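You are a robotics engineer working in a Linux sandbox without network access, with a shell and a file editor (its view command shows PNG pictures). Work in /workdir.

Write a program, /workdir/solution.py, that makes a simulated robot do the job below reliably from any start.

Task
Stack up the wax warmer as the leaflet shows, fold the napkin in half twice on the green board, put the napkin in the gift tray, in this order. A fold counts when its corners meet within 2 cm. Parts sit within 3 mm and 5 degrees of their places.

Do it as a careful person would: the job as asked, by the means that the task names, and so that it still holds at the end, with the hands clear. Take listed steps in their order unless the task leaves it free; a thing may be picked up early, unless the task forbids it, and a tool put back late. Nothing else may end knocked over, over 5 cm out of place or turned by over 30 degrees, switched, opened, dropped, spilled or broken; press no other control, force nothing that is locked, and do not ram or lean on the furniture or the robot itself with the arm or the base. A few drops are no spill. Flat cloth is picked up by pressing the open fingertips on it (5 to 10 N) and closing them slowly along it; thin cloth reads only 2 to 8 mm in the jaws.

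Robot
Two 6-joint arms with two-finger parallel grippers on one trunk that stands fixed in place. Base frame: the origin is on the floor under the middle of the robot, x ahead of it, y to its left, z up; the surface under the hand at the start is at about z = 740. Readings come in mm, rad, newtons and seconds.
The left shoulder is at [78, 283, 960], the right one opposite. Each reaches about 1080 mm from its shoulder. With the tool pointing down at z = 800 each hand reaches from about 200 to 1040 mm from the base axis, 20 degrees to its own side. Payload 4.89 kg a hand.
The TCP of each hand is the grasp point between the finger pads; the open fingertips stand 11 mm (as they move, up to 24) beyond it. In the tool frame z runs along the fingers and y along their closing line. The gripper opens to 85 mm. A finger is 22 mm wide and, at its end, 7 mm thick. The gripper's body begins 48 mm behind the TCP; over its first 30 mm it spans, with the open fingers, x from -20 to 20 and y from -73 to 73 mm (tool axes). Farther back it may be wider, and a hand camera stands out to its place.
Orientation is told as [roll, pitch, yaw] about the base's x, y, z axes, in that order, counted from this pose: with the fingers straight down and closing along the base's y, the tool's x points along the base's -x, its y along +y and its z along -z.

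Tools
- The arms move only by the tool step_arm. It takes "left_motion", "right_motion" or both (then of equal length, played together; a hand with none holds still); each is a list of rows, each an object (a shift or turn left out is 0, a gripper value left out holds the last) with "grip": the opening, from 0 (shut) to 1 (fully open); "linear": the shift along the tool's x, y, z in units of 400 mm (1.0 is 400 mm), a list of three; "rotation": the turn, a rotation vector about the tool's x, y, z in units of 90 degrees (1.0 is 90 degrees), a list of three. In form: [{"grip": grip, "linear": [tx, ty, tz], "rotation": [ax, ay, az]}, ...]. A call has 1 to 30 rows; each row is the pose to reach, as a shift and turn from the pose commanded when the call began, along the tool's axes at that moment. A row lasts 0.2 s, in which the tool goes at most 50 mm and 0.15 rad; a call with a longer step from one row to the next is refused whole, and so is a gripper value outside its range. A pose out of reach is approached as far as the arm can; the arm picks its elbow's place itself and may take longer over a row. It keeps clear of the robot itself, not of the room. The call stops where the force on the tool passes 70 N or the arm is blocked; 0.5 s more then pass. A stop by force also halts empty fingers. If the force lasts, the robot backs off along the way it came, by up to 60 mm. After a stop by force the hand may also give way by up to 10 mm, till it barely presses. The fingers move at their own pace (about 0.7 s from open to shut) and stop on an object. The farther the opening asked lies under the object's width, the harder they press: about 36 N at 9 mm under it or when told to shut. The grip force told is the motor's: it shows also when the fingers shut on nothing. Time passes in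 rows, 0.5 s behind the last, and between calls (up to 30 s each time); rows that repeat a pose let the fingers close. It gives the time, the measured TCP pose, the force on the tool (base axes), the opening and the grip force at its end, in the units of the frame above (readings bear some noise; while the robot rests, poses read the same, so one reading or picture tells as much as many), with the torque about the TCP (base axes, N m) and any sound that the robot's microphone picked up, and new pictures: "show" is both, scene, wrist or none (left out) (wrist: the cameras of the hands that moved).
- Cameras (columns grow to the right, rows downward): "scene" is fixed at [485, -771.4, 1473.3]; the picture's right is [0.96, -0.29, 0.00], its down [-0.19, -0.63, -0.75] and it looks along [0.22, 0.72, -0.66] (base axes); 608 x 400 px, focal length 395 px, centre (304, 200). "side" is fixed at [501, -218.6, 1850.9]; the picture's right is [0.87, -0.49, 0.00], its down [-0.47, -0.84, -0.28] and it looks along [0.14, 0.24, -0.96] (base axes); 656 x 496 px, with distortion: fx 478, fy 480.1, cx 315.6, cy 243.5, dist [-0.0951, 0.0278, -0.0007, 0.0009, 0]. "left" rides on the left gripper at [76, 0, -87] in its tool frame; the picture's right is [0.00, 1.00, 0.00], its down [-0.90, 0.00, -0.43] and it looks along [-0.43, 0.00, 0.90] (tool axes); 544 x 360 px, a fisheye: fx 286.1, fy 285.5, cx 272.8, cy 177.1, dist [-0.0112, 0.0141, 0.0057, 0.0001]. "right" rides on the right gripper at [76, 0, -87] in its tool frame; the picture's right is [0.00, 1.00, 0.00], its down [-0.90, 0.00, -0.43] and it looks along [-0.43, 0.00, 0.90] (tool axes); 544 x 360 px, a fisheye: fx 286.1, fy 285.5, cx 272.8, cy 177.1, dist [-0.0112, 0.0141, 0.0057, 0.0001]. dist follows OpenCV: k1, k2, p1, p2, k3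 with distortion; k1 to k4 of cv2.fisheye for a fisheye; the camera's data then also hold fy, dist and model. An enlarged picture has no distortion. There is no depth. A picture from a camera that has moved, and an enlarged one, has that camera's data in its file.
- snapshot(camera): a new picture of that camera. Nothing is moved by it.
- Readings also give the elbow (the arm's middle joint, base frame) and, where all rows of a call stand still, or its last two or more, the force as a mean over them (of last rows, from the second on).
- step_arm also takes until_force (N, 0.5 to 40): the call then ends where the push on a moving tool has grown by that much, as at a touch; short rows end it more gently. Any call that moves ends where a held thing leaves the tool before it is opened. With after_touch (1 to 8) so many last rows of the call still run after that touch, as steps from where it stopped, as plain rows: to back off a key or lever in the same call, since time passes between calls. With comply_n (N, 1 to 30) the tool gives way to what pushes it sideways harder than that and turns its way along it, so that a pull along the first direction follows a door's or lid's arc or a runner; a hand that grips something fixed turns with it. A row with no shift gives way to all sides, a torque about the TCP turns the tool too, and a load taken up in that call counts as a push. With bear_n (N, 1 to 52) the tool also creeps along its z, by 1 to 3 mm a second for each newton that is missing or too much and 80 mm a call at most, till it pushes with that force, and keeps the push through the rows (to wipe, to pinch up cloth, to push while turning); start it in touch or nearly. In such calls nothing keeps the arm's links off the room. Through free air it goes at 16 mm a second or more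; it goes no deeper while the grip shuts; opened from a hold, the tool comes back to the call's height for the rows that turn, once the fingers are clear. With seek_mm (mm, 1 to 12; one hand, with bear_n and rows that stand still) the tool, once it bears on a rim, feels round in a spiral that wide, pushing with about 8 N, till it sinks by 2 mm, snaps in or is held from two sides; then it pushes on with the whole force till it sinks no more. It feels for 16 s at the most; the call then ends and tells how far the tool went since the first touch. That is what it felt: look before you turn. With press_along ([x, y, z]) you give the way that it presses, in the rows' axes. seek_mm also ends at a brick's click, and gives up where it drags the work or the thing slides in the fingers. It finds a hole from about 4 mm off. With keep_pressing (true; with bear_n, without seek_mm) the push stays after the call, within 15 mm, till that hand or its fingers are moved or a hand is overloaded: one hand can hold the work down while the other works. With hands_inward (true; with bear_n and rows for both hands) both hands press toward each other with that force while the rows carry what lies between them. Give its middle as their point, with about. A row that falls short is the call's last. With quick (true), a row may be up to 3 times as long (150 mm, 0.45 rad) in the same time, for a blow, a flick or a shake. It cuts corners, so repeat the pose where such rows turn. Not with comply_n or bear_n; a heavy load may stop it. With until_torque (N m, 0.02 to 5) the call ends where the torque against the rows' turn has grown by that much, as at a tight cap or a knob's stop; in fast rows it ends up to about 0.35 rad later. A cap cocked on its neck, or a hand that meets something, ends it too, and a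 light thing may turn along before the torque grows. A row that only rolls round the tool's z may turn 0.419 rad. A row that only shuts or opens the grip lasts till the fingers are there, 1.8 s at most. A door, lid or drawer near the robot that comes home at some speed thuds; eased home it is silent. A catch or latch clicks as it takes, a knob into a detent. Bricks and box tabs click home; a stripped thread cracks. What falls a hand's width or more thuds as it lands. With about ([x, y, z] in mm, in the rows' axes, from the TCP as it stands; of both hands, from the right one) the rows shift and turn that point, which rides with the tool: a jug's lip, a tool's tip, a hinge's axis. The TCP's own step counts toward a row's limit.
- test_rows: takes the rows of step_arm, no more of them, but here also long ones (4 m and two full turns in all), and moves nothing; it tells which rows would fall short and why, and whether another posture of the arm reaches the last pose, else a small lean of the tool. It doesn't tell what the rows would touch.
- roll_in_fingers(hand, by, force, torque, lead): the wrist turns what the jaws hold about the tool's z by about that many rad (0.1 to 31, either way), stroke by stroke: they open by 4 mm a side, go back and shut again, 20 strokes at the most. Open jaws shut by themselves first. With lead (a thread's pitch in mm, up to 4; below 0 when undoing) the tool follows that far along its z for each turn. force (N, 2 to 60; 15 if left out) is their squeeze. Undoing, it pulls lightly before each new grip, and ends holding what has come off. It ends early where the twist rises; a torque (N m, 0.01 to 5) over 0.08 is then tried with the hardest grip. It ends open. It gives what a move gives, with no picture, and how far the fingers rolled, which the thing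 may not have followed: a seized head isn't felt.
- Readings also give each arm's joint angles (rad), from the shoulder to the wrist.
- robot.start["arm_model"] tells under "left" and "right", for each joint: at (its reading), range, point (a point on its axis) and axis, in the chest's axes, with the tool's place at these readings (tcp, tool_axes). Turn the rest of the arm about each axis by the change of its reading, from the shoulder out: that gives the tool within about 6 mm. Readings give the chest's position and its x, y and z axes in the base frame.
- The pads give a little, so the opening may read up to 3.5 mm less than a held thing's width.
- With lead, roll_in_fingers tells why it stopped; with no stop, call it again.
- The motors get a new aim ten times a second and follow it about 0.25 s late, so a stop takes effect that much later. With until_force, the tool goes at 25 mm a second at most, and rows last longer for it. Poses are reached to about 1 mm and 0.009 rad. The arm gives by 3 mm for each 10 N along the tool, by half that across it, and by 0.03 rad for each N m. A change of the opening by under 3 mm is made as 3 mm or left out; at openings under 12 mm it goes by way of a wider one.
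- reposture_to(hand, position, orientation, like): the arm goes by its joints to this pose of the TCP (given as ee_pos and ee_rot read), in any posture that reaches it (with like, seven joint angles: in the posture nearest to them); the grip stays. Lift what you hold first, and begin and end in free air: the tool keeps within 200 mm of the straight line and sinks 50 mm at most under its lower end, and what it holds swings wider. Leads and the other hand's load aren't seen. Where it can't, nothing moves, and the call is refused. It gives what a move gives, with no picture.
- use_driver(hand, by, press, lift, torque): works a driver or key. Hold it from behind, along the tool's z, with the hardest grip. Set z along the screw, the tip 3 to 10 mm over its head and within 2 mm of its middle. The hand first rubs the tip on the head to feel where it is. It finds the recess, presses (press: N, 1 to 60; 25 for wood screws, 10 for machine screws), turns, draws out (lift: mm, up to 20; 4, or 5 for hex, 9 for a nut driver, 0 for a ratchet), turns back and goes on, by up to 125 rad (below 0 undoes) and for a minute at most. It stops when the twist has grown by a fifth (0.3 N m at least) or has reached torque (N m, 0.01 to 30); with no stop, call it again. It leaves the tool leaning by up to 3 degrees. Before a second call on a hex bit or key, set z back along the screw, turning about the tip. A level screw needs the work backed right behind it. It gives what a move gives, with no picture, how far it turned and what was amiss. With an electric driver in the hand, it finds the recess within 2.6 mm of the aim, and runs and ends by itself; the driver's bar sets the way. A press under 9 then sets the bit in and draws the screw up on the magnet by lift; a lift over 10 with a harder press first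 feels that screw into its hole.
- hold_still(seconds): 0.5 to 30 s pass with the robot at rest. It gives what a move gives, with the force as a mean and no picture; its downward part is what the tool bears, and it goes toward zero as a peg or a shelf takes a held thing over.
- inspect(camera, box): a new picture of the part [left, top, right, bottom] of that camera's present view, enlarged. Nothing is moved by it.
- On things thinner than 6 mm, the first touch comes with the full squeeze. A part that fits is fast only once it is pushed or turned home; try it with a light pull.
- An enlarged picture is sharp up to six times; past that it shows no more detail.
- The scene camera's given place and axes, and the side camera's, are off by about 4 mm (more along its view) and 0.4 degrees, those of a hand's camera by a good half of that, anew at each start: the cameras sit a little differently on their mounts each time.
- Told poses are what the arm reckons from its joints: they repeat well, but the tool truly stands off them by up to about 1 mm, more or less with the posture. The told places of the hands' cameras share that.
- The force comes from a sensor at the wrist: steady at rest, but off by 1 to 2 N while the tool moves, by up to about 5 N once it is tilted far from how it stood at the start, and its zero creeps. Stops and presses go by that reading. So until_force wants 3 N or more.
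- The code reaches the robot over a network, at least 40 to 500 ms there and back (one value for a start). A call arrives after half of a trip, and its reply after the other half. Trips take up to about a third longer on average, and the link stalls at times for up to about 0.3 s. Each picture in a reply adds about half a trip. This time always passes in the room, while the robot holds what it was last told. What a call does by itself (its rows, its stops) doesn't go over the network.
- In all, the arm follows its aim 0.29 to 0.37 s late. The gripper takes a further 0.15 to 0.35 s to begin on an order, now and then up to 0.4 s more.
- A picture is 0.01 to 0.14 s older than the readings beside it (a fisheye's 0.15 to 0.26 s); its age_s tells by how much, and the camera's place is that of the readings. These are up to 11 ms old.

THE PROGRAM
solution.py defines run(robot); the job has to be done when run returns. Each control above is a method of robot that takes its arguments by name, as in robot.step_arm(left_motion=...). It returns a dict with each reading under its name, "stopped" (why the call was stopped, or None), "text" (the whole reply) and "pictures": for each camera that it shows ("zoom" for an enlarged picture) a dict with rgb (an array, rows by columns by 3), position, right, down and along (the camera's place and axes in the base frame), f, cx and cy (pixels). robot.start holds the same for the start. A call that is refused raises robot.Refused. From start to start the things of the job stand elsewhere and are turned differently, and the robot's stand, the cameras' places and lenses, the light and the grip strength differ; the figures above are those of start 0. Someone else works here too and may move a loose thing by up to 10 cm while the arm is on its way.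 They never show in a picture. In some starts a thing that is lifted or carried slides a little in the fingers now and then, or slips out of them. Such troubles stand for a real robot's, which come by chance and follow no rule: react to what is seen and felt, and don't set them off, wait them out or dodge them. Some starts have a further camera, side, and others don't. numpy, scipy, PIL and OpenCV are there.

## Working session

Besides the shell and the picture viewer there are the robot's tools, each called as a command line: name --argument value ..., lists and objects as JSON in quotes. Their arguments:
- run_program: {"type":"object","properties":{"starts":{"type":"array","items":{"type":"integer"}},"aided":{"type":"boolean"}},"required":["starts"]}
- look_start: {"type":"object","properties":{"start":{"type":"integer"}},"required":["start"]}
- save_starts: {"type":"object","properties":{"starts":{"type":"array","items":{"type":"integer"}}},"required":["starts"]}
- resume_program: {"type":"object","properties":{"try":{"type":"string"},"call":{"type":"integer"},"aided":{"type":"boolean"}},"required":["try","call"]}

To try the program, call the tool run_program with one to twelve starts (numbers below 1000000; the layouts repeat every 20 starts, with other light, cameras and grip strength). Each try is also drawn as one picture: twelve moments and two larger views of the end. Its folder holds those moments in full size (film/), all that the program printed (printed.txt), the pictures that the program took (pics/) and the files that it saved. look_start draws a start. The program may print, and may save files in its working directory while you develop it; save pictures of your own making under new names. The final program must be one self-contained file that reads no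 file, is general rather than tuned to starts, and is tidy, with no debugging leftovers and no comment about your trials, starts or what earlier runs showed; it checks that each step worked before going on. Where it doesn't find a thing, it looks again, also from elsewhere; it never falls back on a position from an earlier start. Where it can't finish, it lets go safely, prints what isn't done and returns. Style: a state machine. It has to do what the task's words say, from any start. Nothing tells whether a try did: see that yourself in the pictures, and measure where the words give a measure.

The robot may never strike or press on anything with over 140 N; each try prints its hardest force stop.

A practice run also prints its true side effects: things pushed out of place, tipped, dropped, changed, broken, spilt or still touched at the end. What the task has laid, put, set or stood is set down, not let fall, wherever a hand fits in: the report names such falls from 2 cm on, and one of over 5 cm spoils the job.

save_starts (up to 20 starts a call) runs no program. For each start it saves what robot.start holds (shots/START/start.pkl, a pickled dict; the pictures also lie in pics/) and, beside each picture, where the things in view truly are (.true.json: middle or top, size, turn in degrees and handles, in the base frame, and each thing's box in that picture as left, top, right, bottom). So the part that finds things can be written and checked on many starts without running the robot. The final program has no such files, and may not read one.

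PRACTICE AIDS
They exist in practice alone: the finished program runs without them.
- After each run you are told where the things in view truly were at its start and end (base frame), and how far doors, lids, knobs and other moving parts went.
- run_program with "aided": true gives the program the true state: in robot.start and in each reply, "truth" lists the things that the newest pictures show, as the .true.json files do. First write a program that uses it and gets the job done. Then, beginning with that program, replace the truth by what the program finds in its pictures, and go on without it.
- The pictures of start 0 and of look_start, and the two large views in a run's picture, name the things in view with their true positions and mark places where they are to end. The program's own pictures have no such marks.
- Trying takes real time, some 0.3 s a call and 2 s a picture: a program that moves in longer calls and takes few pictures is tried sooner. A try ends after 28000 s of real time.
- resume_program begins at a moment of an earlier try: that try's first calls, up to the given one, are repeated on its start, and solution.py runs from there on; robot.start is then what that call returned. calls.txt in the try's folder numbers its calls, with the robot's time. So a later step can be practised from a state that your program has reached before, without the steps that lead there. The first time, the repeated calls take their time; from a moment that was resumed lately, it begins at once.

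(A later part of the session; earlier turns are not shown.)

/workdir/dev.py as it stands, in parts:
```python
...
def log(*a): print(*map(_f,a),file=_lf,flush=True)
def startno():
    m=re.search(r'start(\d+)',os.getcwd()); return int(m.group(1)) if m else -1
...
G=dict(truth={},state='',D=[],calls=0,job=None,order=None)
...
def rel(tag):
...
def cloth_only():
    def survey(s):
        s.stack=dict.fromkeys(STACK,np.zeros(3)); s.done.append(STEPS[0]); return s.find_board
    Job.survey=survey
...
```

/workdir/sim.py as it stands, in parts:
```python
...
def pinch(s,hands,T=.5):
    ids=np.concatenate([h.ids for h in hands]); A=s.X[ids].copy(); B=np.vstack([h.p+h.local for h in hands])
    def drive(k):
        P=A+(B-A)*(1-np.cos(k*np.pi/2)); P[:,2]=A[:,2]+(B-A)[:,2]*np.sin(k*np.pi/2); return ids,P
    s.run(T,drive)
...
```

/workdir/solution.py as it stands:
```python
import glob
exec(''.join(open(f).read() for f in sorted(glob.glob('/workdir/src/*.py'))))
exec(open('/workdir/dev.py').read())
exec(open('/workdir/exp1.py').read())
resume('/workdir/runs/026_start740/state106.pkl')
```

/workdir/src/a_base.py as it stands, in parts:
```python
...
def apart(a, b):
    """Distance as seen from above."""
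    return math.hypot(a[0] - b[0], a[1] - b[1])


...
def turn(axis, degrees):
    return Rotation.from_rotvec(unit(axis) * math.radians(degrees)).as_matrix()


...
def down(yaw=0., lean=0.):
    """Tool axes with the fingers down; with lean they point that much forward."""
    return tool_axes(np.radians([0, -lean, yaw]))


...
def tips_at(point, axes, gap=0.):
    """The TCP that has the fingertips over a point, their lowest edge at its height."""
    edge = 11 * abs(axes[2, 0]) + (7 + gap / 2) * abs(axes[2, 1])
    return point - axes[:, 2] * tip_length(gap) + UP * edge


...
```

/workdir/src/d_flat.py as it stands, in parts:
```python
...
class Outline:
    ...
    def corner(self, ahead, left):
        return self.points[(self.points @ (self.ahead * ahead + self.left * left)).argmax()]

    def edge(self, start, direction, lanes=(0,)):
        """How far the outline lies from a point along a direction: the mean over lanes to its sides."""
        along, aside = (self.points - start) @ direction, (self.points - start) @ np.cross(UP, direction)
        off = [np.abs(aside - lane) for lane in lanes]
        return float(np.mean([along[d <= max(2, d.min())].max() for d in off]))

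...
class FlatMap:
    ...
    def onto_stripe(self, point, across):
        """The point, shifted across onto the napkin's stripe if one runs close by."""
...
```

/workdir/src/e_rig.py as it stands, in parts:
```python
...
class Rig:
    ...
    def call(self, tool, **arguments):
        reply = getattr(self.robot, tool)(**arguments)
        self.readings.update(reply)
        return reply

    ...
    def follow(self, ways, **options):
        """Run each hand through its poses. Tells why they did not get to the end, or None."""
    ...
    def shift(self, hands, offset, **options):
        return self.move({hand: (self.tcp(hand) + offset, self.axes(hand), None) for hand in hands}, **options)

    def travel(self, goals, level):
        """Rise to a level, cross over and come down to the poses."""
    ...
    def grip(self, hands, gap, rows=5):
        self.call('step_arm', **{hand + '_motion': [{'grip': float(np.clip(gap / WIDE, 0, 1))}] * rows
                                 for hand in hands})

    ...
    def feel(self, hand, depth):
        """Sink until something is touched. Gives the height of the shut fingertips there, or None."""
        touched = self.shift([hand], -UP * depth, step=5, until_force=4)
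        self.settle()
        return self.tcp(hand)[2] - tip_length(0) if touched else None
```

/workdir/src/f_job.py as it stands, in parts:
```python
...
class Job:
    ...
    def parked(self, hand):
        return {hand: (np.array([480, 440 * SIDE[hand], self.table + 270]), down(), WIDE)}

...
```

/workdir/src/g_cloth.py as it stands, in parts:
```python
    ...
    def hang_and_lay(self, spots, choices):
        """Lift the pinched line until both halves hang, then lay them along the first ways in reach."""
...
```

```bash
cd /workdir && for r in 010 011 012 013 014 015 016 017; do d=$(ls -d runs/${r}_* | head -1); echo "$d: $(wc -l < $d/solution.py) $(grep -hoE 'def [a-z_0-9]+' $d/solution.py | tr '\n' ' ' | sed 's/def //g' | cut -c1-100) :: $(head -c 300 $d/printed.txt | tr '\n' ' ')"; done; sed -n 1,40p runs/011_start2/solution.py | cut -c1-170
```

```text
runs/010_start2: 6 run  :: 
runs/011_start2: 19 run  :: 
runs/012_start2: 19 run  :: 
runs/013_start2: 19 run  :: 
runs/014_start10: 6 run  :: 
runs/015_start12: 37 run up_t  :: stopped stopped in row 6 (left hand): the force on the tool changed by as much as was asked; the commanded pose now lies on the row's line, as far along as the tool got stopped stopped in row 7 (left hand): the force on the tool changed by as much as was asked; the commanded pose now lies on the row
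runs/016_start101: 68 run up_t rec snap zoom inhand  :: 
runs/017_start201: 6 run  :: 
exec(open('/workdir/base.py').read()); exec(open('/workdir/cloth.py').read())
def run(robot):
    g=H(robot); v=counter(); g.upd(robot.hold_still(seconds=.5))
    P=[dict(at=[710,-180],yaw=0,op=45,H=150),dict(at=[710,-180],yaw=0,op=45,H=60),dict(at=[710,-172],yaw=90,op=45,H=150)][v%3]; log(P)
    Tr=np.array([684,-377,745.])
    Rs={'right':ori(P['yaw'])}
    G=pinch(g,{'right':np.array(P['at']+[0.])},Rs,op=P['op'],z=765,show='wrist'); q=G['right']; q[2]=745
    g.move('left',[600,50,900],ori(-70,-45))
    g.move('right',tcp(q+up*P['H'],Rs['right'])[0],step=12); robot.snapshot(camera='left'); g.scene(q+up*60,150); lognap(g,'hang')
    if P['H']>100:
        S=Tr+[0,70,0]
        g.move('right',tcp(S+up*(P['H']+15),Rs['right'])[0],step=15,hold=3)
        g.move('right',tcp(S+up*(P['H']-5),Rs['right'])[0],step=10)
        lay(g,{'right':S},Rs,np.array([0,-1.,0]),P['H']-5,125,zend=15)
    else:
        g.move('right',tcp(Tr+[0,10,P['H']],Rs['right'])[0],step=10); g.scene(Tr,150); lognap(g)
        g.move('right',tcp(Tr+[0,-62,15],Rs['right'])[0],step=8)
    release(g,['right'])
    g.move('right',Tr+[30,0,140],ori(0),grip=1,show='wrist'); lognap(g)
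```

```bash
cd /workdir && for d in runs/00[2-9]_*; do echo "$d: $(cat $d/log.txt $d/printed.txt 2>/dev/null | grep -iE 'corner|nap' | tail -1 | cut -c1-170)"; done; sed -n 1,30p runs/004_start0/solution.py | cut -c1-150
```

```text
runs/002_start0: [{'name': 'warmer foot', 'centre': [702.0, 433.0, 750.0], 'size': [92.0, 92.0, 20.0], 'yaw': 111.0, 'tilt': 0, 'foot_top_z': [740.0, 760.0]}, {'name': 'tealight cup', 'ce
runs/003_start0: 
runs/004_start0: 
runs/005_start0:    napkin [[541.0, 52.0, 745.0], [547.0, -226.0, 745.0], [572.0, -176.0, 746.0], [575.0, 40.0, 747.0]] 768.0 0.4 {}
runs/006_start2:    nap  [[598, 52, 745], [629, -228, 745], [638, -214, 747], [626, 38, 747]] 759.0 0.48 d [281, 268, 16, 31, 266, 252]
runs/006_start22:    nap  [[588, 46, 745], [619, -233, 745], [902, -206, 745], [870, 74, 745]] 746.0 1.0 d [280, 402, 284, 283, 396, 281]
runs/006_start42:    napkin [[588.0, 46.0, 745.0], [619.0, -233.0, 745.0], [902.0, -206.0, 745.0], [870.0, 74.0, 745.0]] 746.0 1.0 {}
runs/007_start2:     g.path(arc(a,b,int((b-a)*30)),show='wrist'); g.st('arc'); lognap(g)
runs/007_start22:    nap  [[592, 48, 745], [622, -232, 745], [902, -204, 745], [871, 71, 745]] 746.0 1.0 d [281, 399, 281, 279, 392, 276]
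runs/007_start42:    nap  [[593, 48, 745], [624, -232, 745], [898, -204, 745], [874, 69, 745]] 748.0 1.0 d [281, 395, 275, 281, 391, 274]
runs/007_start62:    nap  [[590, 46, 745], [626, -233, 745], [644, -227, 747], [606, 45, 746]] 761.0 0.47 d [281, 278, 18, 16, 278, 274]
runs/008_start2:    nap  [[589, 47, 745], [625, -233, 745], [601, -211, 773], [570, 36, 758]] 773.0 0.56 d [282, 258, 32, 21, 274, 248]
runs/008_start22:    nap  [[595, 51, 745], [623, -230, 745], [650, -208, 753], [637, 14, 753]] 769.0 0.46 d [282, 264, 34, 55, 244, 222]
runs/008_start42:     g.path(arc(a,b,int((b-a)*30))); g.st('arc'); g.scene(cen+[-60,0,0],160); lognap(g)
runs/008_start62:    nap  [[565, 41, 745], [627, -233, 745], [584, -217, 761], [612, 19, 753]] 769.0 0.53 d [280, 258, 45, 51, 252, 237]
runs/009_start2:    nap  [[757, 66, 745], [788, -214, 745], [793, -215, 745], [755, 64, 746]] 758.0 0.54 d [281, 283, 5, 2, 279, 281]
runs/009_start22:    nap  [[758, 68, 745], [790, -213, 745], [793, -214, 745], [755, 65, 746]] 759.0 0.53 d [282, 284, 3, 4, 280, 281]
runs/009_start42:    nap  [[743, 64, 745], [784, -171, 745], [776, -219, 745], [755, 49, 745]] 764.0 0.52 d [238, 284, 48, 19, 221, 268]
exec(open('/workdir/base.py').read())
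def run(robot):
    g=H(robot)
    T={t['name']:t for t in robot.start['truth']}
    o=g.move('left',[820,150,1050],ori(0,-50),show='wrist')
    robot.inspect(camera='left',box=[172,40,372,240])
    o=g.move('left',[900,150,1060],ori(0,-50),show='wrist')
    robot.inspect(camera='left',box=[150,60,280,190]);robot.inspect(camera='left',box=[260,60,390,190])
    g.move('left',[650,300,1000],ori(0,0))
    # right hand camera looks toward +y horizontally
    o=g.move('right',[650,50,1000],ori(90,-64.5),show='wrist')
    print(o['text'])
    for n,z in [('tealight cup',757),('tealight',760),('warmer sleeve',795),('copper collar',759),('melting dish',760),('wax tart',756),('pierced dome
        c=np.array(T[n]['centre'])
        g.move('left',[c[0],c[1]+0,900],ori(0,0),grip=1)
        g.move('left',[c[0],c[1]+0,z+8],ori(0,0),grip=1)
        o=g.move('left',[c[0],c[1]+0,z+8],ori(0,0),grip=0,hold=3,show='wrist')
        print(n,o['left_ee_pos'],o['left_finger_gap'],o['left_gripper_force'],o['left_wrist_force'])
        g.move('left',[c[0],c[1]+0,900],ori(0,0))
        o=g.move('left',[650,200,1000],ori(90,0))
        print(n,o['left_ee_pos'],o['left_finger_gap'],o['left_gripper_force'],o['left_wrist_force'])
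        robot.snapshot(camera='right')
        robot.inspect(camera='right',box=[272-60,177-60,272+60,177+60])
        g.move('left',[c[0],c[1]+0,900],ori(0,0))
        g.move('left',[c[0],c[1]+0,z+30],ori(0,0))
        o=g.move('left',[c[0],c[1]+0,z],ori(0,0),step=5,until_force=4)
        print(n,'down',o['left_ee_pos'],o['left_wrist_force'])
        g.move('left',o['left_ee_pos'],ori(0,0),grip=1,hold=2)
        g.move('left',[c[0],c[1]+0,900],ori(0,0))
```

```bash
cd /workdir && for d in runs/022_start446 runs/023_start482 runs/024_start561 runs/025_start641; do echo "== $d"; cut -c1-420 $d/solution.py | grep -v "^exec"; done; sed -n 7,33p cloth.py | cut -c1-220; sed -n 92,113p cloth.py | cut -c1-240
```

```text
== runs/022_start446
def run(robot):
    g=H(robot); v=startno()//20%4
    P=dict(b1=0,fi=4,ni=12,t=20,ft=-5,op=40,F=7,ten=0,a1=45,a2=45,a3=0,end=0,st=1,dh=-5,ci=9,cop=45,cz=2,cd=1,cs=70,cl=130)
    P.update([dict(),dict(a1=30,a2=30,a3=30),dict(a1=45,a2=30,cd=-1),dict(a1=30,a2=45,a3=30,cd=-1)][v]); log(P)
    import sys; sys.path.insert(0,'/workdir'); import tr; T=tr.truth(startno()%20); P['tray']=T['gift tray'].get('top') or T['gift tray']['centre']
    B=np.array(T['green board']['top'])
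    order=fold1(g,B,P); carry(g,B,P,order,*fold2(g,B,P,order))
== runs/023_start482
def run(robot):
    g=H(robot); v=startno()//20%4
    P=dict(b1=0,fi=8,ni=12,t=20,ft=-5,op=40,F=7,ten=0,a1=80,an=40,af=0,end=0,st=1,ci=20,cop=36,cs=70,cl=130,mode='A',dz=55)
    P.update([dict(),dict(mode='C',an=30,af=30),dict(an=30,af=-20,ci=30,cop=46),dict(mode='C',a1=60,ci=28,cop=46)][v]); log(P)
    import sys; sys.path.insert(0,'/workdir'); import tr; T=tr.truth(startno()%20); P['tray']=T['gift tray'].get('top') or T['gift tray']['centre']
    B=np.array(T['green board']['top'])
    order=fold1(g,B,P); carry(g,B,P,order,*fold2(g,B,P,order))
== runs/024_start561
def run(robot):
    g=H(robot); v=startno()//20%4
    P=dict(b1=0,fi=9,ni=12,t=20,ft=-5,op=40,F=7,a1=30,an=0,af=35,end=0,st=1,ci=22,cop=42,dz=50,dy=14,L=190,a3=0)
    P.update([dict(),dict(af=0,a3=30),dict(dy=0,af=45,an=25,a3=30),dict(af=25,an=-15,dy=17)][v]); log(P)
    import sys; sys.path.insert(0,'/workdir'); import tr; T=tr.truth(startno()%20); P['tray']=T['gift tray'].get('top') or T['gift tray']['centre']
    B=np.array(T['green board']['top'])
    order=fold1(g,B,P); carry(g,B,P,order,*fold2(g,B,P,order))
== runs/025_start641
def run(robot):
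    g=H(robot); v=startno()//20%4
    P=dict(b1=0,fi=9,ni=12,t=24,ft=4,op=42,F=7,a1=30,an=30,af=30,end=0,st=1,ci=22,cop=42,dz=50,dy=0,L=190,a3=0)
    P.update([dict(),dict(an=45,af=45),dict(an=15,af=45),dict(an=45,af=15)][v]); log(P)
    import sys; sys.path.insert(0,'/workdir'); import tr; T=tr.truth(startno()%20); P['tray']=T['gift tray'].get('top') or T['gift tray']['centre']
    B=np.array(T['green board']['top'])
    order=fold1(g,B,P); carry(g,B,P,order,*fold2(g,B,P,order))
def press(g,hands,F):
    f0={h:g.rd[h+'_wrist_force'][2] for h in hands}
    dz={h:7. for h in hands}
    for i in range(7):
        g.path({h:[(g.pose(h)[0]-up*dz[h]*k/3,g.pose(h)[1],None) for k in (1,2,3,3,3)] for h in hands})
        f={h:g.rd[h+'_wrist_force'][2]-f0[h] for h in hands}
        if all(abs(f[h]-F)<1.5 for h in hands): break
        dz={h:(2.5 if f[h]<1.5 else (F-f[h])*.35) for h in hands}
    log('press',i,f)
def pinch(g,G,Rs,op=40,F=7,z=ZB,shift=None,end=0,**kw):
    kw.pop('x',0)
    G={h:np.array([G[h][0],G[h][1],z]) for h in G}
    g.both({h:tcp(G[h]+up*45,Rs[h])[:2]+(op/85,) for h in G})
    g.both({h:tcp(G[h]+up*6,Rs[h]) for h in G},hold=2); g.st('above',G)
    press(g,G,F); g.st('bear',G)
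    gaps=list(np.arange(op-4,11,-4))+([6,0,0,0] if end==0 else [end]*3)
    Q=ends(g,G); sh=np.zeros(3) if shift is None else shift
    g.path({h:[(Q[h][0]-Q[h][1][:,2]*(tipext(x)-tipext(op))+sh*(1-x/op),Q[h][1],x/85) for x in gaps] for h in G}); g.grip(G,[end/85]*6,**kw); g.st('shut',G); lognap(g)
    return {h:G[h]+sh for h in G}
def tension(g,a,b,most=10):
    d=unit((g.pose(a)[0]-g.pose(b)[0])*[1,1,0]); tot=0
    F=lambda: (np.array(g.rd[b+'_wrist_force'])-g.rd[a+'_wrist_force'])@d/2
    f0=F()
    while tot<most:
        g.path({h:[(g.pose(h)[0]+d*s,g.pose(h)[1],None)]*3 for h,s in((a,1),(b,-1))}); tot+=2
        if F()-f0>1.5: break
    log('tension',tot,round(f0,1),round(F(),1)); lognap(g)
def fold2(g,B,P,order):
    fh,nh='right','left'
    g.move(nh,B+[-120,0,220],ori(0,10)); look(g,nh,'strip')
    C=corners(g)[order]; log('F1',np.round(C[1]-C[0])[:2],np.round(C[3]-C[2])[:2])
    l=(C[0]+C[1])/2; r=(C[2]+C[3])/2; ey=unit((l-r)*[1,1,0]); ex=np.cross(ey,up); yaw=math.degrees(math.atan2(ex[1],ex[0]))
    m=(l+r)/2+ex*68; m[2]=746; e0,e1,s0,s1=scan(g,nh,m,ex,yaw); g.move(nh,m+[-60,250,170],ori(0)); s0+=P['dy']; s1+=P['dy']; t=P['t']
    G={nh:m+ex*(e0+P['fi']+11*math.cos(math.radians(t)))+ey*s0*P['st'],fh:m+ex*(e1-P['ni'])+ey*s1*P['st']}; Rs={fh:ori(yaw,P['ft']),nh:ori(yaw,-t)}
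    g.both({h:tcp(G[h]+up*160+ey*(SG[h]*200 if h==nh else 0),Rs[h]) for h in G})
    g.guard(g.both({h:tcp(G[h]+up*110,Rs[h])[:2]+(P['op']/85,) for h in G}))
    G=pinch(g,G,Rs,op=P['op'],F=P['F'],z=ZB+2,end=P['end'],show='wrist'); log('GAP2',fh,[g.rd[h+'_finger_gap'] for h in G]); Hh=147
    g.both({h:tcp(G[h]+up*40,Rs[h]) for h in G},step=6); log('GAP2',fh,[g.rd[h+'_finger_gap'] for h in G])
    g.both({h:tcp(G[h]+up*Hh,Rs[h]) for h in G},step=12); rel(g,'hang',ex,order); lognap(g,'hang')
    w=np.linalg.norm(G[fh]-G[nh])/2; Rs={fh:ori(0,P['ft']),nh:ori(0,-t)}; ex=np.array([1.,0,0]); ey=np.array([0,1.,0])
    for x in np.linspace(np.clip(P['tray'][0],B[0]-85,B[0]+85),B[0]-85,12):
        S={fh:np.array([x+w,B[1]-145+P['L'],ZB]),nh:np.array([x-w,B[1]-145+P['L'],ZB])}
        W=layway(S,Rs,-ey,Hh-3,P['L'],{fh:P['af'],nh:P['an']},zend=10)
        if worst(W)<803: break
    log('TILT x short',round(P['tray'][0]-x)); lay(g,W); release(g,G)
    q=(S['left']+S['right'])/2-ey*P['L']
    g.both({fh:(g.pose(fh)[0]+[0,-150,100],ori(0),None),nh:(g.pose(nh)[0]+[0,0,100],ori(0),None)})
    g.both({'right':(B+[-100,-480,280],ori(0),1)}); g.move('left',q+[0,70,170],ori(0,-10),grip=1); look(g,'left','quarter'); rel(g,'F2',ex,order)
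    return q,ex,ey,0
```

```bash
cd /workdir && cat > exp1.py <<'E'
V_=startno()//20%4
P=dict(tilt=30,end=30,run=190,last=10,op=42,F=7,ni=19,fi=12,roll=1,ypush=1)
P.update(VARIANTS[V_]); log('VAR',V_,VARIANTS[V_])
def peek(s,tag):
    s.rig.call('snapshot',camera='scene'); t=G['truth']['napkin']; C=np.array(t['corners']); v=C[np.argmax(C[:,0]-C[:,1])]
    rel(tag+' v%d'%(v[2]-745))
def laying2(starts,run):
    shares=np.linspace(0,1,25); heights=np.interp(shares,[0,.4,1],[143,103,P['last']]); tl=np.interp(shares,[0,.5,1],[P['tilt'],P['tilt'],P['end']])
    Hs=[turn(np.cross(UP,run),t) for t in tl]
    return {hand:[(tips_at(point+run*share+UP*height,H@axes),H@axes,None) for share,height,H in zip(shares,heights,Hs)] for hand,(point,axes) in starts.items()}
def second_fold(self):
    rig, strip, level = self.rig, self.shape, self.board[2] + 3
    spots = {}
    for hand, end, inset, lean in (('right', 1, P['fi'], -4), ('left', -1, P['ni'], 24)):
        outward = strip.ahead * end
        inside = self.flat.onto_stripe(strip.centre + outward * (strip.size[0] / 2 - 20), strip.left)
        point = inside + outward * (strip.edge(inside, outward, (-20, 20)) - inset)
        spots[hand] = (at(point, level), down(strip.yaw, lean))
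    above = {hand: (tips_at(point + UP * 110, axes), axes, None) for hand, (point, axes) in spots.items()}
    rig.travel({**above, 'left': (above['left'][0] + LEFT * 200 + UP * 60, *above['left'][1:])}, self.safe_level)
    rig.go(above)
    if self.pinch(spots, P['op']):
        half = apart(spots['left'][0], spots['right'][0]) / 2
        fold_y = max(self.board[1] - 125, -225+(P['tilt']-30)*3.5)
        choices = []
        for x in np.linspace(np.clip(self.tray.centre[0], self.board[0] - 85, self.board[0] + 85), self.board[0] - 85, 12):
            starts = {'right': (at((x + half, fold_y + P['run']), level - 2), down(0, -4)), 'left': (at((x - half, fold_y + P['run']), level - 2), down(0, 24))}
            choices.append(laying2(starts, LEFT * -P['run']))
        self.hang_and_lay(spots, choices)
        self.napkin = (rig.tcp('left') + rig.tcp('right')) / 2 + LEFT * 80
        rig.go({'right': (rig.tcp('right') + (0, -150, 100), down(), None), 'left': (rig.tcp('left') + UP * 100, down(), None)})
    return self.see_napkin
Job.second_fold=second_fold
_press=Job.press
Job.press=lambda s,hands,force=7.:_press(s,hands,P['F'])
def dab(s,hand,point,slide,yaw,top=35,low=3):
    rig=s.rig; axes=down(yaw)
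    rig.travel({hand:(tips_at(point+UP*top,axes),axes,0)},s.table+90)
    rig.follow({hand:[(tips_at(point+slide*k+UP*(top+(low-top)*k),axes),axes,None) for k in np.r_[np.linspace(0,1,12),1,1]]})
    rig.shift([hand],UP*45,step=8)
def sweep(s,hand,start,inward,run,yaw):
    rig=s.rig; axes=down(yaw)
    rig.travel({hand:(tips_at(start+UP*10,axes),axes,0)},s.table+70)
    rig.feel(hand,16)
    rig.shift([hand],inward*run,step=4,dwell=2)
    rig.shift([hand],-inward*4,step=4); rig.shift([hand],UP*45,step=10)
_tt=Job.to_tray
def even_corner(s):
    n=s.shape; v=at(n.corner(1,-1),s.table+4); c=at(n.corner(-1,1),s.table+4); peek(s,'lay')
    v=at(n.centre+n.ahead*n.edge(n.centre,n.ahead,(-40,-30))-n.left*n.edge(n.centre,-n.left,(30,40)),s.table+4)
    s.rig.travel(s.parked('left'),s.safe_level)
    s.rig.travel({'right':(v+UP*150,down(),0)},s.safe_level); s.rig.grip(['right'],0)
    if P['roll']: dab(s,'right',v-n.ahead*16+n.left*22,-n.left*24,n.yaw); peek(s,'roll')
    if P['ypush']: sweep(s,'right',c+n.ahead*30+n.left*(7+10),-n.left,10+24,n.yaw); peek(s,'push')
    s.rig.grip(['right'],WIDE)
    Job.to_tray=to_tray2
    return s.see_napkin
def to_tray2(s):
    _see=s.see_tray
    def see():
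        r=_see()
        if r: s.tray.yaw=s.shape.yaw
        return r
    s.see_tray=see
    return _tt(s)
Job.to_tray=even_corner
E
cat > solution.py <<'E'
import glob
exec(''.join(open(f).read() for f in sorted(glob.glob('/workdir/src/*.py'))))
exec(open('/workdir/dev.py').read())
VARIANTS=[dict(),dict(end=0),dict(tilt=45,end=45,last=12),dict(run=135)]
exec(open('/workdir/exp1.py').read())
cloth_only()
E
cat > cl.sh <<'E'
#!/bin/bash
for d in $(ls -d /workdir/runs/* | sort -V | tail -$1); do echo -n "${d##*_start} "; grep -E "VAR|F1|GAP|REL (lay|roll|push|che|x)|STOP|SHORT|Error" $d/log.txt | sed 's/REL //; s/VAR [0-9]//; s/   STOP.*/STOP/; s/   SHORT.*/SHORT/; s/0 / /g;s/\.00*$//' >/dev/null; grep -E "VAR|F1|GAP|REL (lay|roll|push|che|x)|STOP|SHORT|Error" $d/log.txt | sed -E 's/REL //; s/VAR [0-9]//; s/   STOP.*/STOP/; s/   SHORT.*/SHORT/; s/(\.[0-9])0/\1/g; s/\) \(/)(/g; s/ max /=/; s/GAP /g/' | tr '\n' '|' | tr -d "'"; echo; done
E
chmod +x cl.sh
```

```text
(no output)
```

run_program --starts '[801,804,822,826,843,849,867,871]' --aided true

```text
start 801: the program ran to its end; ended at 376 s after 209 calls; force stops 0; side effects: none; picture: runs/032_start801/film.png
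truly, at the start (base frame, mm): warmer foot middle [736.0, 329.0, 750.0], turned 72.0 degrees; tealight cup middle [767.0, 620.0, 749.0], turned 41.0 degrees; tealight middle [591.0, 537.0, 756.0], turned -24.0 degrees; warmer sleeve middle [611.0, 356.0, 775.0], turned 21.0 degrees; copper collar middle [894.0, 340.0, 749.0], turned 63.0 degrees; melting dish middle [899.0, 557.0, 750.0], turned 68.0 degrees; wax tart middle [640.0, 441.0, 748.0], turned -170.0 degrees; pierced dome middle [812.0, 477.0, 760.0], turned 91.0 degrees; napkin middle [730.0, 75.0, 744.0], its own corners [[581.0, 217.0, 745.0], [587.0, -64.0, 745.0], [871.0, -62.0, 745.0], [864.0, 219.0, 745.0]], 100% lying open; green board top [710.0, 80.0, 744.0], turned -90.0 degrees; gift tray top [674.0, -235.0, 745.0], turned -93.0 degrees; gift tray middle [674.0, -235.0, 751.0], turned -93.0 degrees
truly, at the end (base frame, mm): warmer foot middle [784.0, 352.0, 750.0], turned 63.0 degrees; tealight cup middle [767.0, 620.0, 749.0], turned 41.0 degrees; tealight middle [591.0, 537.0, 756.0], turned -24.0 degrees; warmer sleeve middle [611.0, 356.0, 775.0], turned 21.0 degrees; copper collar middle [894.0, 340.0, 749.0], turned 63.0 degrees; melting dish middle [899.0, 557.0, 750.0], turned 68.0 degrees; wax tart middle [640.0, 441.0, 748.0], turned -170.0 degrees; pierced dome middle [812.0, 477.0, 760.0], turned 91.0 degrees; napkin middle [667.0, -233.0, 748.0], its own corners [[584.0, -169.0, 747.0], [598.0, -174.0, 746.0], [604.0, -170.0, 746.0], [598.0, -168.0, 747.0]], 27% lying open; green board top [710.0, 80.0, 744.0], turned -90.0 degrees; gift tray top [674.0, -235.0, 745.0], turned -93.0 degrees; gift tray middle [674.0, -235.0, 751.0], turned -93.0 degrees
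Done: stack the wax warmer
Done: fold the napkin twice
Done: put the napkin in the gift tray

start 804: the program ran to its end; ended at 1071 s after 552 calls; force stops 0; side effects: none; picture: runs/032_start804/film.png
truly, at the start (base frame, mm): warmer foot middle [710.0, 198.0, 750.0], turned -101.0 degrees; tealight cup middle [586.0, 279.0, 749.0], turned 157.0 degrees; tealight middle [853.0, 237.0, 756.0], turned 144.0 degrees; warmer sleeve middle [808.0, 434.0, 775.0], turned -10.0 degrees; copper collar middle [771.0, 308.0, 749.0], turned -12.0 degrees; melting dish middle [863.0, 341.0, 750.0], turned 36.0 degrees; wax tart middle [526.0, 217.0, 748.0], turned 88.0 degrees; pierced dome middle [598.0, 404.0, 760.0], turned 116.0 degrees; napkin middle [735.0, -79.0, 744.0], its own corners [[593.0, 70.0, 745.0], [585.0, -211.0, 745.0], [869.0, -223.0, 745.0], [876.0, 58.0, 745.0]], 100% lying open; green board top [710.0, -70.0, 744.0], turned -90.0 degrees; gift tray top [743.0, -371.0, 745.0], turned -91.0 degrees; gift tray middle [743.0, -371.0, 751.0], turned -91.0 degrees; wax tablet middle [705.0, 670.0, 789.0], turned -82.0 degrees; folded class t-shirt middle [752.0, 677.0, 771.0], turned -89.0 degrees; folded class t-shirt middle [744.0, 669.0, 750.0], turned -91.0 degrees
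truly, at the end (base frame, mm): warmer foot middle [710.0, 198.0, 750.0], turned -101.0 degrees; tealight cup middle [586.0, 279.0, 749.0], turned 157.0 degrees; tealight middle [853.0, 237.0, 756.0], turned 144.0 degrees; warmer sleeve middle [808.0, 434.0, 775.0], turned -10.0 degrees; copper collar middle [771.0, 308.0, 749.0], turned -12.0 degrees; melting dish middle [863.0, 341.0, 750.0], turned 36.0 degrees; wax tart middle [526.0, 217.0, 748.0], turned 88.0 degrees; pierced dome middle [598.0, 404.0, 760.0], turned 116.0 degrees; napkin middle [789.0, -22.0, 747.0], its own corners [[743.0, 68.0, 745.0], [756.0, 64.0, 745.0], [765.0, 64.0, 745.0], [762.0, 67.0, 747.0]], 28% lying open; green board top [710.0, -70.0, 744.0], turned -90.0 degrees; gift tray top [743.0, -371.0, 745.0], turned -91.0 degrees; gift tray middle [743.0, -371.0, 751.0], turned -91.0 degrees; wax tablet middle [705.0, 670.0, 789.0], turned -82.0 degrees; folded class t-shirt middle [752.0, 677.0, 771.0], turned -89.0 degrees; folded class t-shirt middle [744.0, 669.0, 750.0], turned -91.0 degrees
Stopped: no success in the step "see napkin".
Done: stack the wax warmer
Done: fold the napkin twice
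NOT DONE: put the napkin in the gift tray

start 822: the program ran to its end; ended at 963 s after 547 calls; force stops 0; side effects: none; picture: runs/032_start822/film.png
truly, at the start (base frame, mm): warmer foot middle [743.0, 181.0, 750.0], turned 16.0 degrees; tealight cup middle [598.0, 156.0, 749.0], turned 165.0 degrees; tealight middle [848.0, 404.0, 756.0], turned -18.0 degrees; warmer sleeve middle [710.0, 287.0, 775.0], turned -91.0 degrees; copper collar middle [896.0, 222.0, 749.0], turned 101.0 degrees; melting dish middle [928.0, 312.0, 750.0], turned 38.0 degrees; wax tart middle [628.0, 260.0, 748.0], turned 148.0 degrees; pierced dome middle [624.0, 411.0, 760.0], turned 13.0 degrees; napkin middle [749.0, -82.0, 744.0], its own corners [[588.0, 46.0, 745.0], [619.0, -233.0, 745.0], [902.0, -206.0, 745.0], [870.0, 74.0, 745.0]], 100% lying open; green board top [760.0, -70.0, 744.0], turned -90.0 degrees; gift tray top [684.0, -377.0, 745.0], turned -92.0 degrees; gift tray middle [684.0, -377.0, 751.0], turned -92.0 degrees
truly, at the end (base frame, mm): warmer foot middle [743.0, 181.0, 750.0], turned 16.0 degrees; tealight cup middle [598.0, 156.0, 749.0], turned 165.0 degrees; tealight middle [848.0, 404.0, 756.0], turned -18.0 degrees; warmer sleeve middle [710.0, 287.0, 775.0], turned -91.0 degrees; copper collar middle [896.0, 222.0, 749.0], turned 101.0 degrees; melting dish middle [928.0, 312.0, 750.0], turned 38.0 degrees; wax tart middle [628.0, 260.0, 748.0], turned 148.0 degrees; pierced dome middle [624.0, 411.0, 760.0], turned 13.0 degrees; napkin middle [699.0, -94.0, 747.0], its own corners [[617.0, -32.0, 745.0], [631.0, -32.0, 745.0], [640.0, -25.0, 745.0], [635.0, -24.0, 746.0]], 27% lying open; green board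 top [760.0, -70.0, 744.0], turned -90.0 degrees; gift tray top [684.0, -377.0, 745.0], turned -92.0 degrees; gift tray middle [684.0, -377.0, 751.0], turned -92.0 degrees; wax tablet middle [755.0, 670.0, 789.0], turned -82.0 degrees
Stopped: no success in the step "see napkin".
Done: stack the wax warmer
Done: fold the napkin twice
NOT DONE: put the napkin in the gift tray

start 826: the program ran to its end; ended at 1023 s after 544 calls; force stops 0; side effects: none; picture: runs/032_start826/film.png
truly, at the start (base frame, mm): warmer foot middle [709.0, 308.0, 750.0], turned -37.0 degrees; tealight cup middle [599.0, 502.0, 749.0], turned -176.0 degrees; tealight middle [584.0, 269.0, 756.0], turned 93.0 degrees; warmer sleeve middle [700.0, 556.0, 775.0], turned -8.0 degrees; copper collar middle [850.0, 349.0, 749.0], turned -26.0 degrees; melting dish middle [605.0, 421.0, 750.0], turned -99.0 degrees; wax tart middle [778.0, 411.0, 748.0], turned 89.0 degrees; pierced dome middle [831.0, 536.0, 760.0], turned 85.0 degrees; napkin middle [736.0, 24.0, 744.0], its own corners [[586.0, 165.0, 745.0], [594.0, -116.0, 745.0], [878.0, -112.0, 745.0], [869.0, 169.0, 745.0]], 100% lying open; green board top [710.0, 30.0, 744.0], turned -90.0 degrees; gift tray top [684.0, -283.0, 745.0], turned -83.0 degrees; gift tray middle [684.0, -283.0, 751.0], turned -83.0 degrees
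truly, at the end (base frame, mm): warmer foot middle [709.0, 308.0, 750.0], turned -37.0 degrees; tealight cup middle [599.0, 502.0, 749.0], turned -176.0 degrees; tealight middle [584.0, 269.0, 756.0], turned 93.0 degrees; warmer sleeve middle [700.0, 556.0, 775.0], turned -8.0 degrees; copper collar middle [850.0, 349.0, 749.0], turned -26.0 degrees; melting dish middle [605.0, 421.0, 750.0], turned -99.0 degrees; wax tart middle [778.0, 411.0, 748.0], turned 89.0 degrees; pierced dome middle [831.0, 536.0, 760.0], turned 85.0 degrees; napkin middle [693.0, 16.0, 747.0], its own corners [[614.0, 80.0, 745.0], [625.0, 78.0, 745.0], [637.0, 87.0, 745.0], [631.0, 87.0, 746.0]], 27% lying open; green board top [710.0, 30.0, 744.0], turned -90.0 degrees; gift tray top [684.0, -283.0, 745.0], turned -83.0 degrees; gift tray middle [684.0, -283.0, 751.0], turned -83.0 degrees
Stopped: no success in the step "see napkin".
Done: stack the wax warmer
Done: fold the napkin twice
NOT DONE: put the napkin in the gift tray

start 843: the program ran to its end; ended at 282 s after 168 calls; force stops 0; side effects: none; picture: runs/032_start843/film.png
truly, at the start (base frame, mm): warmer foot middle [571.0, 376.0, 750.0], turned 90.0 degrees; tealight cup middle [702.0, 510.0, 749.0], turned -157.0 degrees; tealight middle [561.0, 591.0, 756.0], turned 104.0 degrees; warmer sleeve middle [860.0, 506.0, 775.0], turned -115.0 degrees; copper collar middle [678.0, 359.0, 749.0], turned -174.0 degrees; melting dish middle [797.0, 358.0, 750.0], turned -168.0 degrees; wax tart middle [631.0, 508.0, 748.0], turned -3.0 degrees; pierced dome middle [765.0, 609.0, 760.0], turned 167.0 degrees; napkin middle [693.0, 104.0, 744.0], its own corners [[541.0, 243.0, 745.0],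 [553.0, -38.0, 745.0], [837.0, -30.0, 745.0], [824.0, 251.0, 745.0]], 100% lying open; green board top [710.0, 80.0, 744.0], turned -90.0 degrees; gift tray top [722.0, -231.0, 745.0], turned -90.0 degrees; gift tray middle [722.0, -231.0, 751.0], turned -90.0 degrees
truly, at the end (base frame, mm): warmer foot middle [571.0, 376.0, 750.0], turned 90.0 degrees; tealight cup middle [702.0, 510.0, 749.0], turned -157.0 degrees; tealight middle [561.0, 591.0, 756.0], turned 104.0 degrees; warmer sleeve middle [860.0, 506.0, 775.0], turned -115.0 degrees; copper collar middle [678.0, 359.0, 749.0], turned -174.0 degrees; melting dish middle [797.0, 358.0, 750.0], turned -168.0 degrees; wax tart middle [631.0, 508.0, 748.0], turned -3.0 degrees; pierced dome middle [765.0, 609.0, 760.0], turned 167.0 degrees; napkin middle [726.0, -225.0, 748.0], its own corners [[653.0, -156.0, 748.0], [655.0, -166.0, 746.0], [658.0, -164.0, 746.0], [665.0, -155.0, 748.0]], 27% lying open; green board top [710.0, 80.0, 744.0], turned -90.0 degrees; gift tray top [722.0, -231.0, 745.0], turned -90.0 degrees; gift tray middle [722.0, -231.0, 751.0], turned -90.0 degrees
Done: stack the wax warmer
Done: fold the napkin twice
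Done: put the napkin in the gift tray

start 849: the program ran to its end; ended at 395 s after 194 calls; force stops 0; side effects: none; picture: runs/032_start849/film.png
truly, at the start (base frame, mm): warmer foot middle [758.0, 332.0, 750.0], turned -146.0 degrees; tealight cup middle [597.0, 308.0, 749.0], turned -103.0 degrees; tealight middle [688.0, 456.0, 756.0], turned -16.0 degrees; warmer sleeve middle [624.0, 563.0, 775.0], turned -122.0 degrees; copper collar middle [879.0, 326.0, 749.0], turned 35.0 degrees; melting dish middle [921.0, 452.0, 750.0], turned -92.0 degrees; wax tart middle [628.0, 374.0, 748.0], turned 143.0 degrees; pierced dome middle [803.0, 498.0, 760.0], turned 72.0 degrees; napkin middle [762.0, 63.0, 744.0], its own corners [[623.0, 215.0, 745.0], [610.0, -66.0, 745.0], [893.0, -84.0, 745.0], [906.0, 197.0, 745.0]], 100% lying open; green board top [760.0, 80.0, 744.0], turned -90.0 degrees; gift tray top [696.0, -245.0, 745.0], turned -94.0 degrees; gift tray middle [696.0, -245.0, 751.0], turned -94.0 degrees
truly, at the end (base frame, mm): warmer foot middle [758.0, 331.0, 750.0], turned -146.0 degrees; tealight cup middle [597.0, 308.0, 749.0], turned -103.0 degrees; tealight middle [688.0, 456.0, 756.0], turned -16.0 degrees; warmer sleeve middle [624.0, 563.0, 775.0], turned -122.0 degrees; copper collar middle [879.0, 326.0, 749.0], turned 35.0 degrees; melting dish middle [921.0, 452.0, 750.0], turned -92.0 degrees; wax tart middle [628.0, 374.0, 748.0], turned 143.0 degrees; pierced dome middle [803.0, 498.0, 760.0], turned 72.0 degrees; napkin middle [702.0, -7.0, 747.0], its own corners [[619.0, 50.0, 745.0], [630.0, 52.0, 745.0], [639.0, 57.0, 745.0], [634.0, 57.0, 746.0]], 29% lying open; green board top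 [760.0, 80.0, 744.0], turned -90.0 degrees; gift tray top [696.0, -245.0, 745.0], turned -94.0 degrees; gift tray middle [696.0, -245.0, 751.0], turned -94.0 degrees
Stopped: the napkin is not wholly in the tray.
Done: stack the wax warmer
Done: fold the napkin twice
NOT DONE: put the napkin in the gift tray

start 867: the program ran to its end; ended at 310 s after 170 calls; force stops 0; side effects: none; picture: runs/032_start867/film.png
truly, at the start (base frame, mm): warmer foot middle [636.0, 286.0, 750.0], turned -152.0 degrees; tealight cup middle [746.0, 153.0, 749.0], turned -97.0 degrees; tealight middle [785.0, 236.0, 756.0], turned 50.0 degrees; warmer sleeve middle [760.0, 330.0, 775.0], turned -53.0 degrees; copper collar middle [746.0, 481.0, 749.0], turned 53.0 degrees; melting dish middle [876.0, 267.0, 750.0], turned 101.0 degrees; wax tart middle [632.0, 447.0, 748.0], turned -145.0 degrees; pierced dome middle [875.0, 364.0, 760.0], turned 10.0 degrees; napkin middle [780.0, -79.0, 744.0], its own corners [[626.0, 58.0, 745.0], [642.0, -222.0, 745.0], [925.0, -212.0, 745.0], [909.0, 69.0, 745.0]], 100% lying open; green board top [760.0, -70.0, 744.0], turned -90.0 degrees; gift tray top [787.0, -393.0, 745.0], turned -84.0 degrees; gift tray middle [787.0, -393.0, 751.0], turned -84.0 degrees; wax tablet middle [755.0, 670.0, 789.0], turned -82.0 degrees; folded class t-shirt middle [802.0, 677.0, 771.0], turned -89.0 degrees
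truly, at the end (base frame, mm): warmer foot middle [636.0, 286.0, 750.0], turned -152.0 degrees; tealight cup middle [746.0, 153.0, 749.0], turned -97.0 degrees; tealight middle [785.0, 236.0, 756.0], turned 50.0 degrees; warmer sleeve middle [760.0, 330.0, 775.0], turned -53.0 degrees; copper collar middle [746.0, 481.0, 749.0], turned 53.0 degrees; melting dish middle [876.0, 267.0, 750.0], turned 101.0 degrees; wax tart middle [632.0, 447.0, 748.0], turned -145.0 degrees; pierced dome middle [875.0, 364.0, 760.0], turned 10.0 degrees; napkin middle [790.0, -387.0, 748.0], its own corners [[710.0, -321.0, 747.0], [722.0, -326.0, 746.0], [729.0, -323.0, 746.0], [723.0, -320.0, 747.0]], 27% lying open; green board top [760.0, -70.0, 744.0], turned -90.0 degrees; gift tray top [787.0, -393.0, 745.0], turned -84.0 degrees; gift tray middle [787.0, -393.0, 751.0], turned -84.0 degrees; wax tablet middle [755.0, 670.0, 789.0], turned -82.0 degrees
Done: stack the wax warmer
Done: fold the napkin twice
Done: put the napkin in the gift tray

start 871: the program ran to its end; ended at 306 s after 169 calls; force stops 0; side effects: none; picture: runs/032_start871/film.png
truly, at the start (base frame, mm): warmer foot middle [735.0, 266.0, 750.0], turned 47.0 degrees; tealight cup middle [675.0, 430.0, 749.0], turned -20.0 degrees; tealight middle [937.0, 513.0, 756.0], turned 103.0 degrees; warmer sleeve middle [665.0, 515.0, 775.0], turned -119.0 degrees; copper collar middle [874.0, 278.0, 749.0], turned 70.0 degrees; melting dish middle [787.0, 411.0, 750.0], turned -56.0 degrees; wax tart middle [609.0, 394.0, 748.0], turned 170.0 degrees; pierced dome middle [900.0, 426.0, 760.0], turned -139.0 degrees; napkin middle [732.0, 6.0, 744.0], its own corners [[588.0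, 154.0, 745.0], [584.0, -128.0, 745.0], [868.0, -136.0, 745.0], [871.0, 145.0, 745.0]], 100% lying open; green board top [760.0, 30.0, 744.0], turned -90.0 degrees; gift tray top [743.0, -293.0, 745.0], turned -94.0 degrees; gift tray middle [743.0, -293.0, 751.0], turned -94.0 degrees; wax tablet middle [755.0, 770.0, 789.0], turned -82.0 degrees
truly, at the end (base frame, mm): warmer foot middle [735.0, 266.0, 750.0], turned 47.0 degrees; tealight cup middle [675.0, 430.0, 749.0], turned -20.0 degrees; tealight middle [937.0, 513.0, 756.0], turned 103.0 degrees; warmer sleeve middle [665.0, 515.0, 775.0], turned -119.0 degrees; copper collar middle [874.0, 278.0, 749.0], turned 70.0 degrees; melting dish middle [787.0, 411.0, 750.0], turned -56.0 degrees; wax tart middle [609.0, 394.0, 748.0], turned 170.0 degrees; pierced dome middle [900.0, 426.0, 760.0], turned -139.0 degrees; napkin middle [742.0, -282.0, 748.0], its own corners [[660.0, -221.0, 746.0], [674.0, -223.0, 746.0], [684.0, -211.0, 746.0], [681.0, -207.0, 746.0]], 28% lying open; green board top [760.0, 30.0, 744.0], turned -90.0 degrees; gift tray top [743.0, -293.0, 745.0], turned -94.0 degrees; gift tray middle [743.0, -293.0, 751.0], turned -94.0 degrees
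Done: stack the wax warmer
Done: fold the napkin twice
Done: put the napkin in the gift tray
```

```bash
cd /workdir && ./cl.sh 8
```

```text
801  {}|g5.2 2.0|F1 (-7,2)(0,3)|g4.4 6.8|lay v16 (-11,-1)(8,0)(-1,-12)=19|roll v9 (-11,-2)(6,0)(-4,-11)=17|push v9 (-13,-2)(5,0)(-4,-8)=18|g6.8|che (-14,-1)(6,-2)(0,-6)=20|
804  {}|g1.9 1.9|F1 (-6,2)(0,3)|g2.4 4.8|lay v16 (-12,-3)(8,-5)(0,-12)=20|roll v8 (-12,-4)(5,-2)(-3,-9)=17|push v8 (-14,-2)(4,-1)(-4,-5)=18|g34.3|g33.6|g34.3|g33.6|g34.1|g34.1|g33.6|g34.1|g34.1|g34.1|g33.6|g34.1|g34.1|g34.1|g34.3|g34.1|
822  {end: 0}|g4.3 2.0|SHORT|F1 (-5,3)(-1,3)|g2.6 5.3|lay v8 (-12,-2)(8,-7)(-1,-17)=21|roll v7 (-12,-5)(5,-2)(-4,-12)=17|push v7 (-13,-4)(5,-1)(-3,-9)=18|g34.0|g34.3|g34.0|g33.7|g33.7|g34.0|g34.0|g33.7|g34.3|g34.0|g34.0|g33.7|g34.0|g33.7|g34.0|g34.3|
826  {end: 0}|g2.0 2.0|F1 (-5,3)(-4,2)|g2.4 4.8|lay v2 (-13,-3)(10,-5)(-1,-17)=23|roll v8 (-12,-5)(7,-1)(-4,-13)=19|push v8 (-14,-4)(7,-1)(-4,-10)=21|g34.3|g34.0|g34.0|g34.0|g33.7|g33.7|g34.0|g34.3|g34.0|g34.3|g34.0|g34.0|g33.7|g34.0|g34.3|g33.7|
843  {tilt: 45, end: 45, last: 12}|g2.0 2.0|F1 (-4,3)(0,3)|g2.5 11.5|lay v16 (-7,1)(-6,-12)(-10,-20)=22|roll v7 (-7,0)(-7,-11)(-11,-19)=22|push v5 (-8,0)(-8,-7)(-12,-14)=18|g2.8|che (-12,-1)(-7,-9)(-10,-11)=15|
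849  {tilt: 45, end: 45, last: 12}|g2.0 2.0|F1 (-7,3)(-2,2)|g4.0 4.4|lay v16 (-12,-2)(8,-2)(-2,-11)=20|roll v6 (-12,-2)(6,1)(-4,-8)=18|push v4 (-13,-3)(5,0)(-4,-5)=18|g34.1|g2.0|
867  {run: 135}|g2.1 2.1|SHORT|F1 (-5,2)(0,3)|g2.4 6.3|lay v26 (-13,1)(7,-12)(-2,-29)=32|roll v8 (-10,-3)(6,-4)(-3,-20)=20|push v7 (-12,-2)(5,-2)(-4,-14)=17|g2.8|che (-13,-1)(6,-3)(-1,-6)=19|
871  {run: 135}|g1.5 1.9|F1 (-5,3)(-1,3)|g2.3 2.3|lay v2 (-11,-2)(10,-14)(-1,-29)=29|roll v6 (-11,-5)(5,-6)(-6,-21)=22|push v5 (-14,-5)(3,-5)(-7,-17)=18|g1.5|che (-21,-14)(3,-4)(-7,-16)=26|
```

```bash
cd /workdir && grep -E "outline napkin|GAP|to_tray|SHORT" runs/032_start804/log.txt | sed -n 1,16p | cut -c1-120; grep SHORT runs/032_start822/log.txt runs/032_start867/log.txt | cut -c1-150; ls runs/032_start804/film | head -20
```

```text
   outline napkin (733.1,-82.4,745.9) (293.3,287.2) -2.57
GAP 1.90 1.90
   outline napkin (622.5,-86.0,745.9) (149.0,292.0) 0.00
GAP 2.40 4.80
   outline napkin (743.9,-145.3,745.9) (153.0,146.0) 0.00
   outline napkin (749.8,-163.7,745.9) (151.0,145.7) 5.07
to_tray #0 t281 c139
GAP 34.30
   outline napkin (749.3,-149.9,745.9) (152.1,145.6) 2.33
to_tray #1 t330 c165
GAP 33.60
   outline napkin (750.8,-134.0,745.9) (152.1,145.1) 0.47
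to_tray #2 t380 c191
GAP 34.30
   outline napkin (752.1,-124.2,745.9) (152.2,145.1) -0.73
to_tray #3 t429 c217
runs/032_start822/log.txt:   SHORT left (738.1,37.6,922.3) (740.6,36.9,934.7)
runs/032_start867/log.txt:   SHORT left (739.7,40.2,922.0) (740.6,39.6,934.6)
00_0s.png
01_35s.png
02_79s.png
03_128s.png
04_184s.png
05_251s.png
06_385s.png
07_531s.png
08_692s.png
09_811s.png
10_948s.png
11_1071s.png
```

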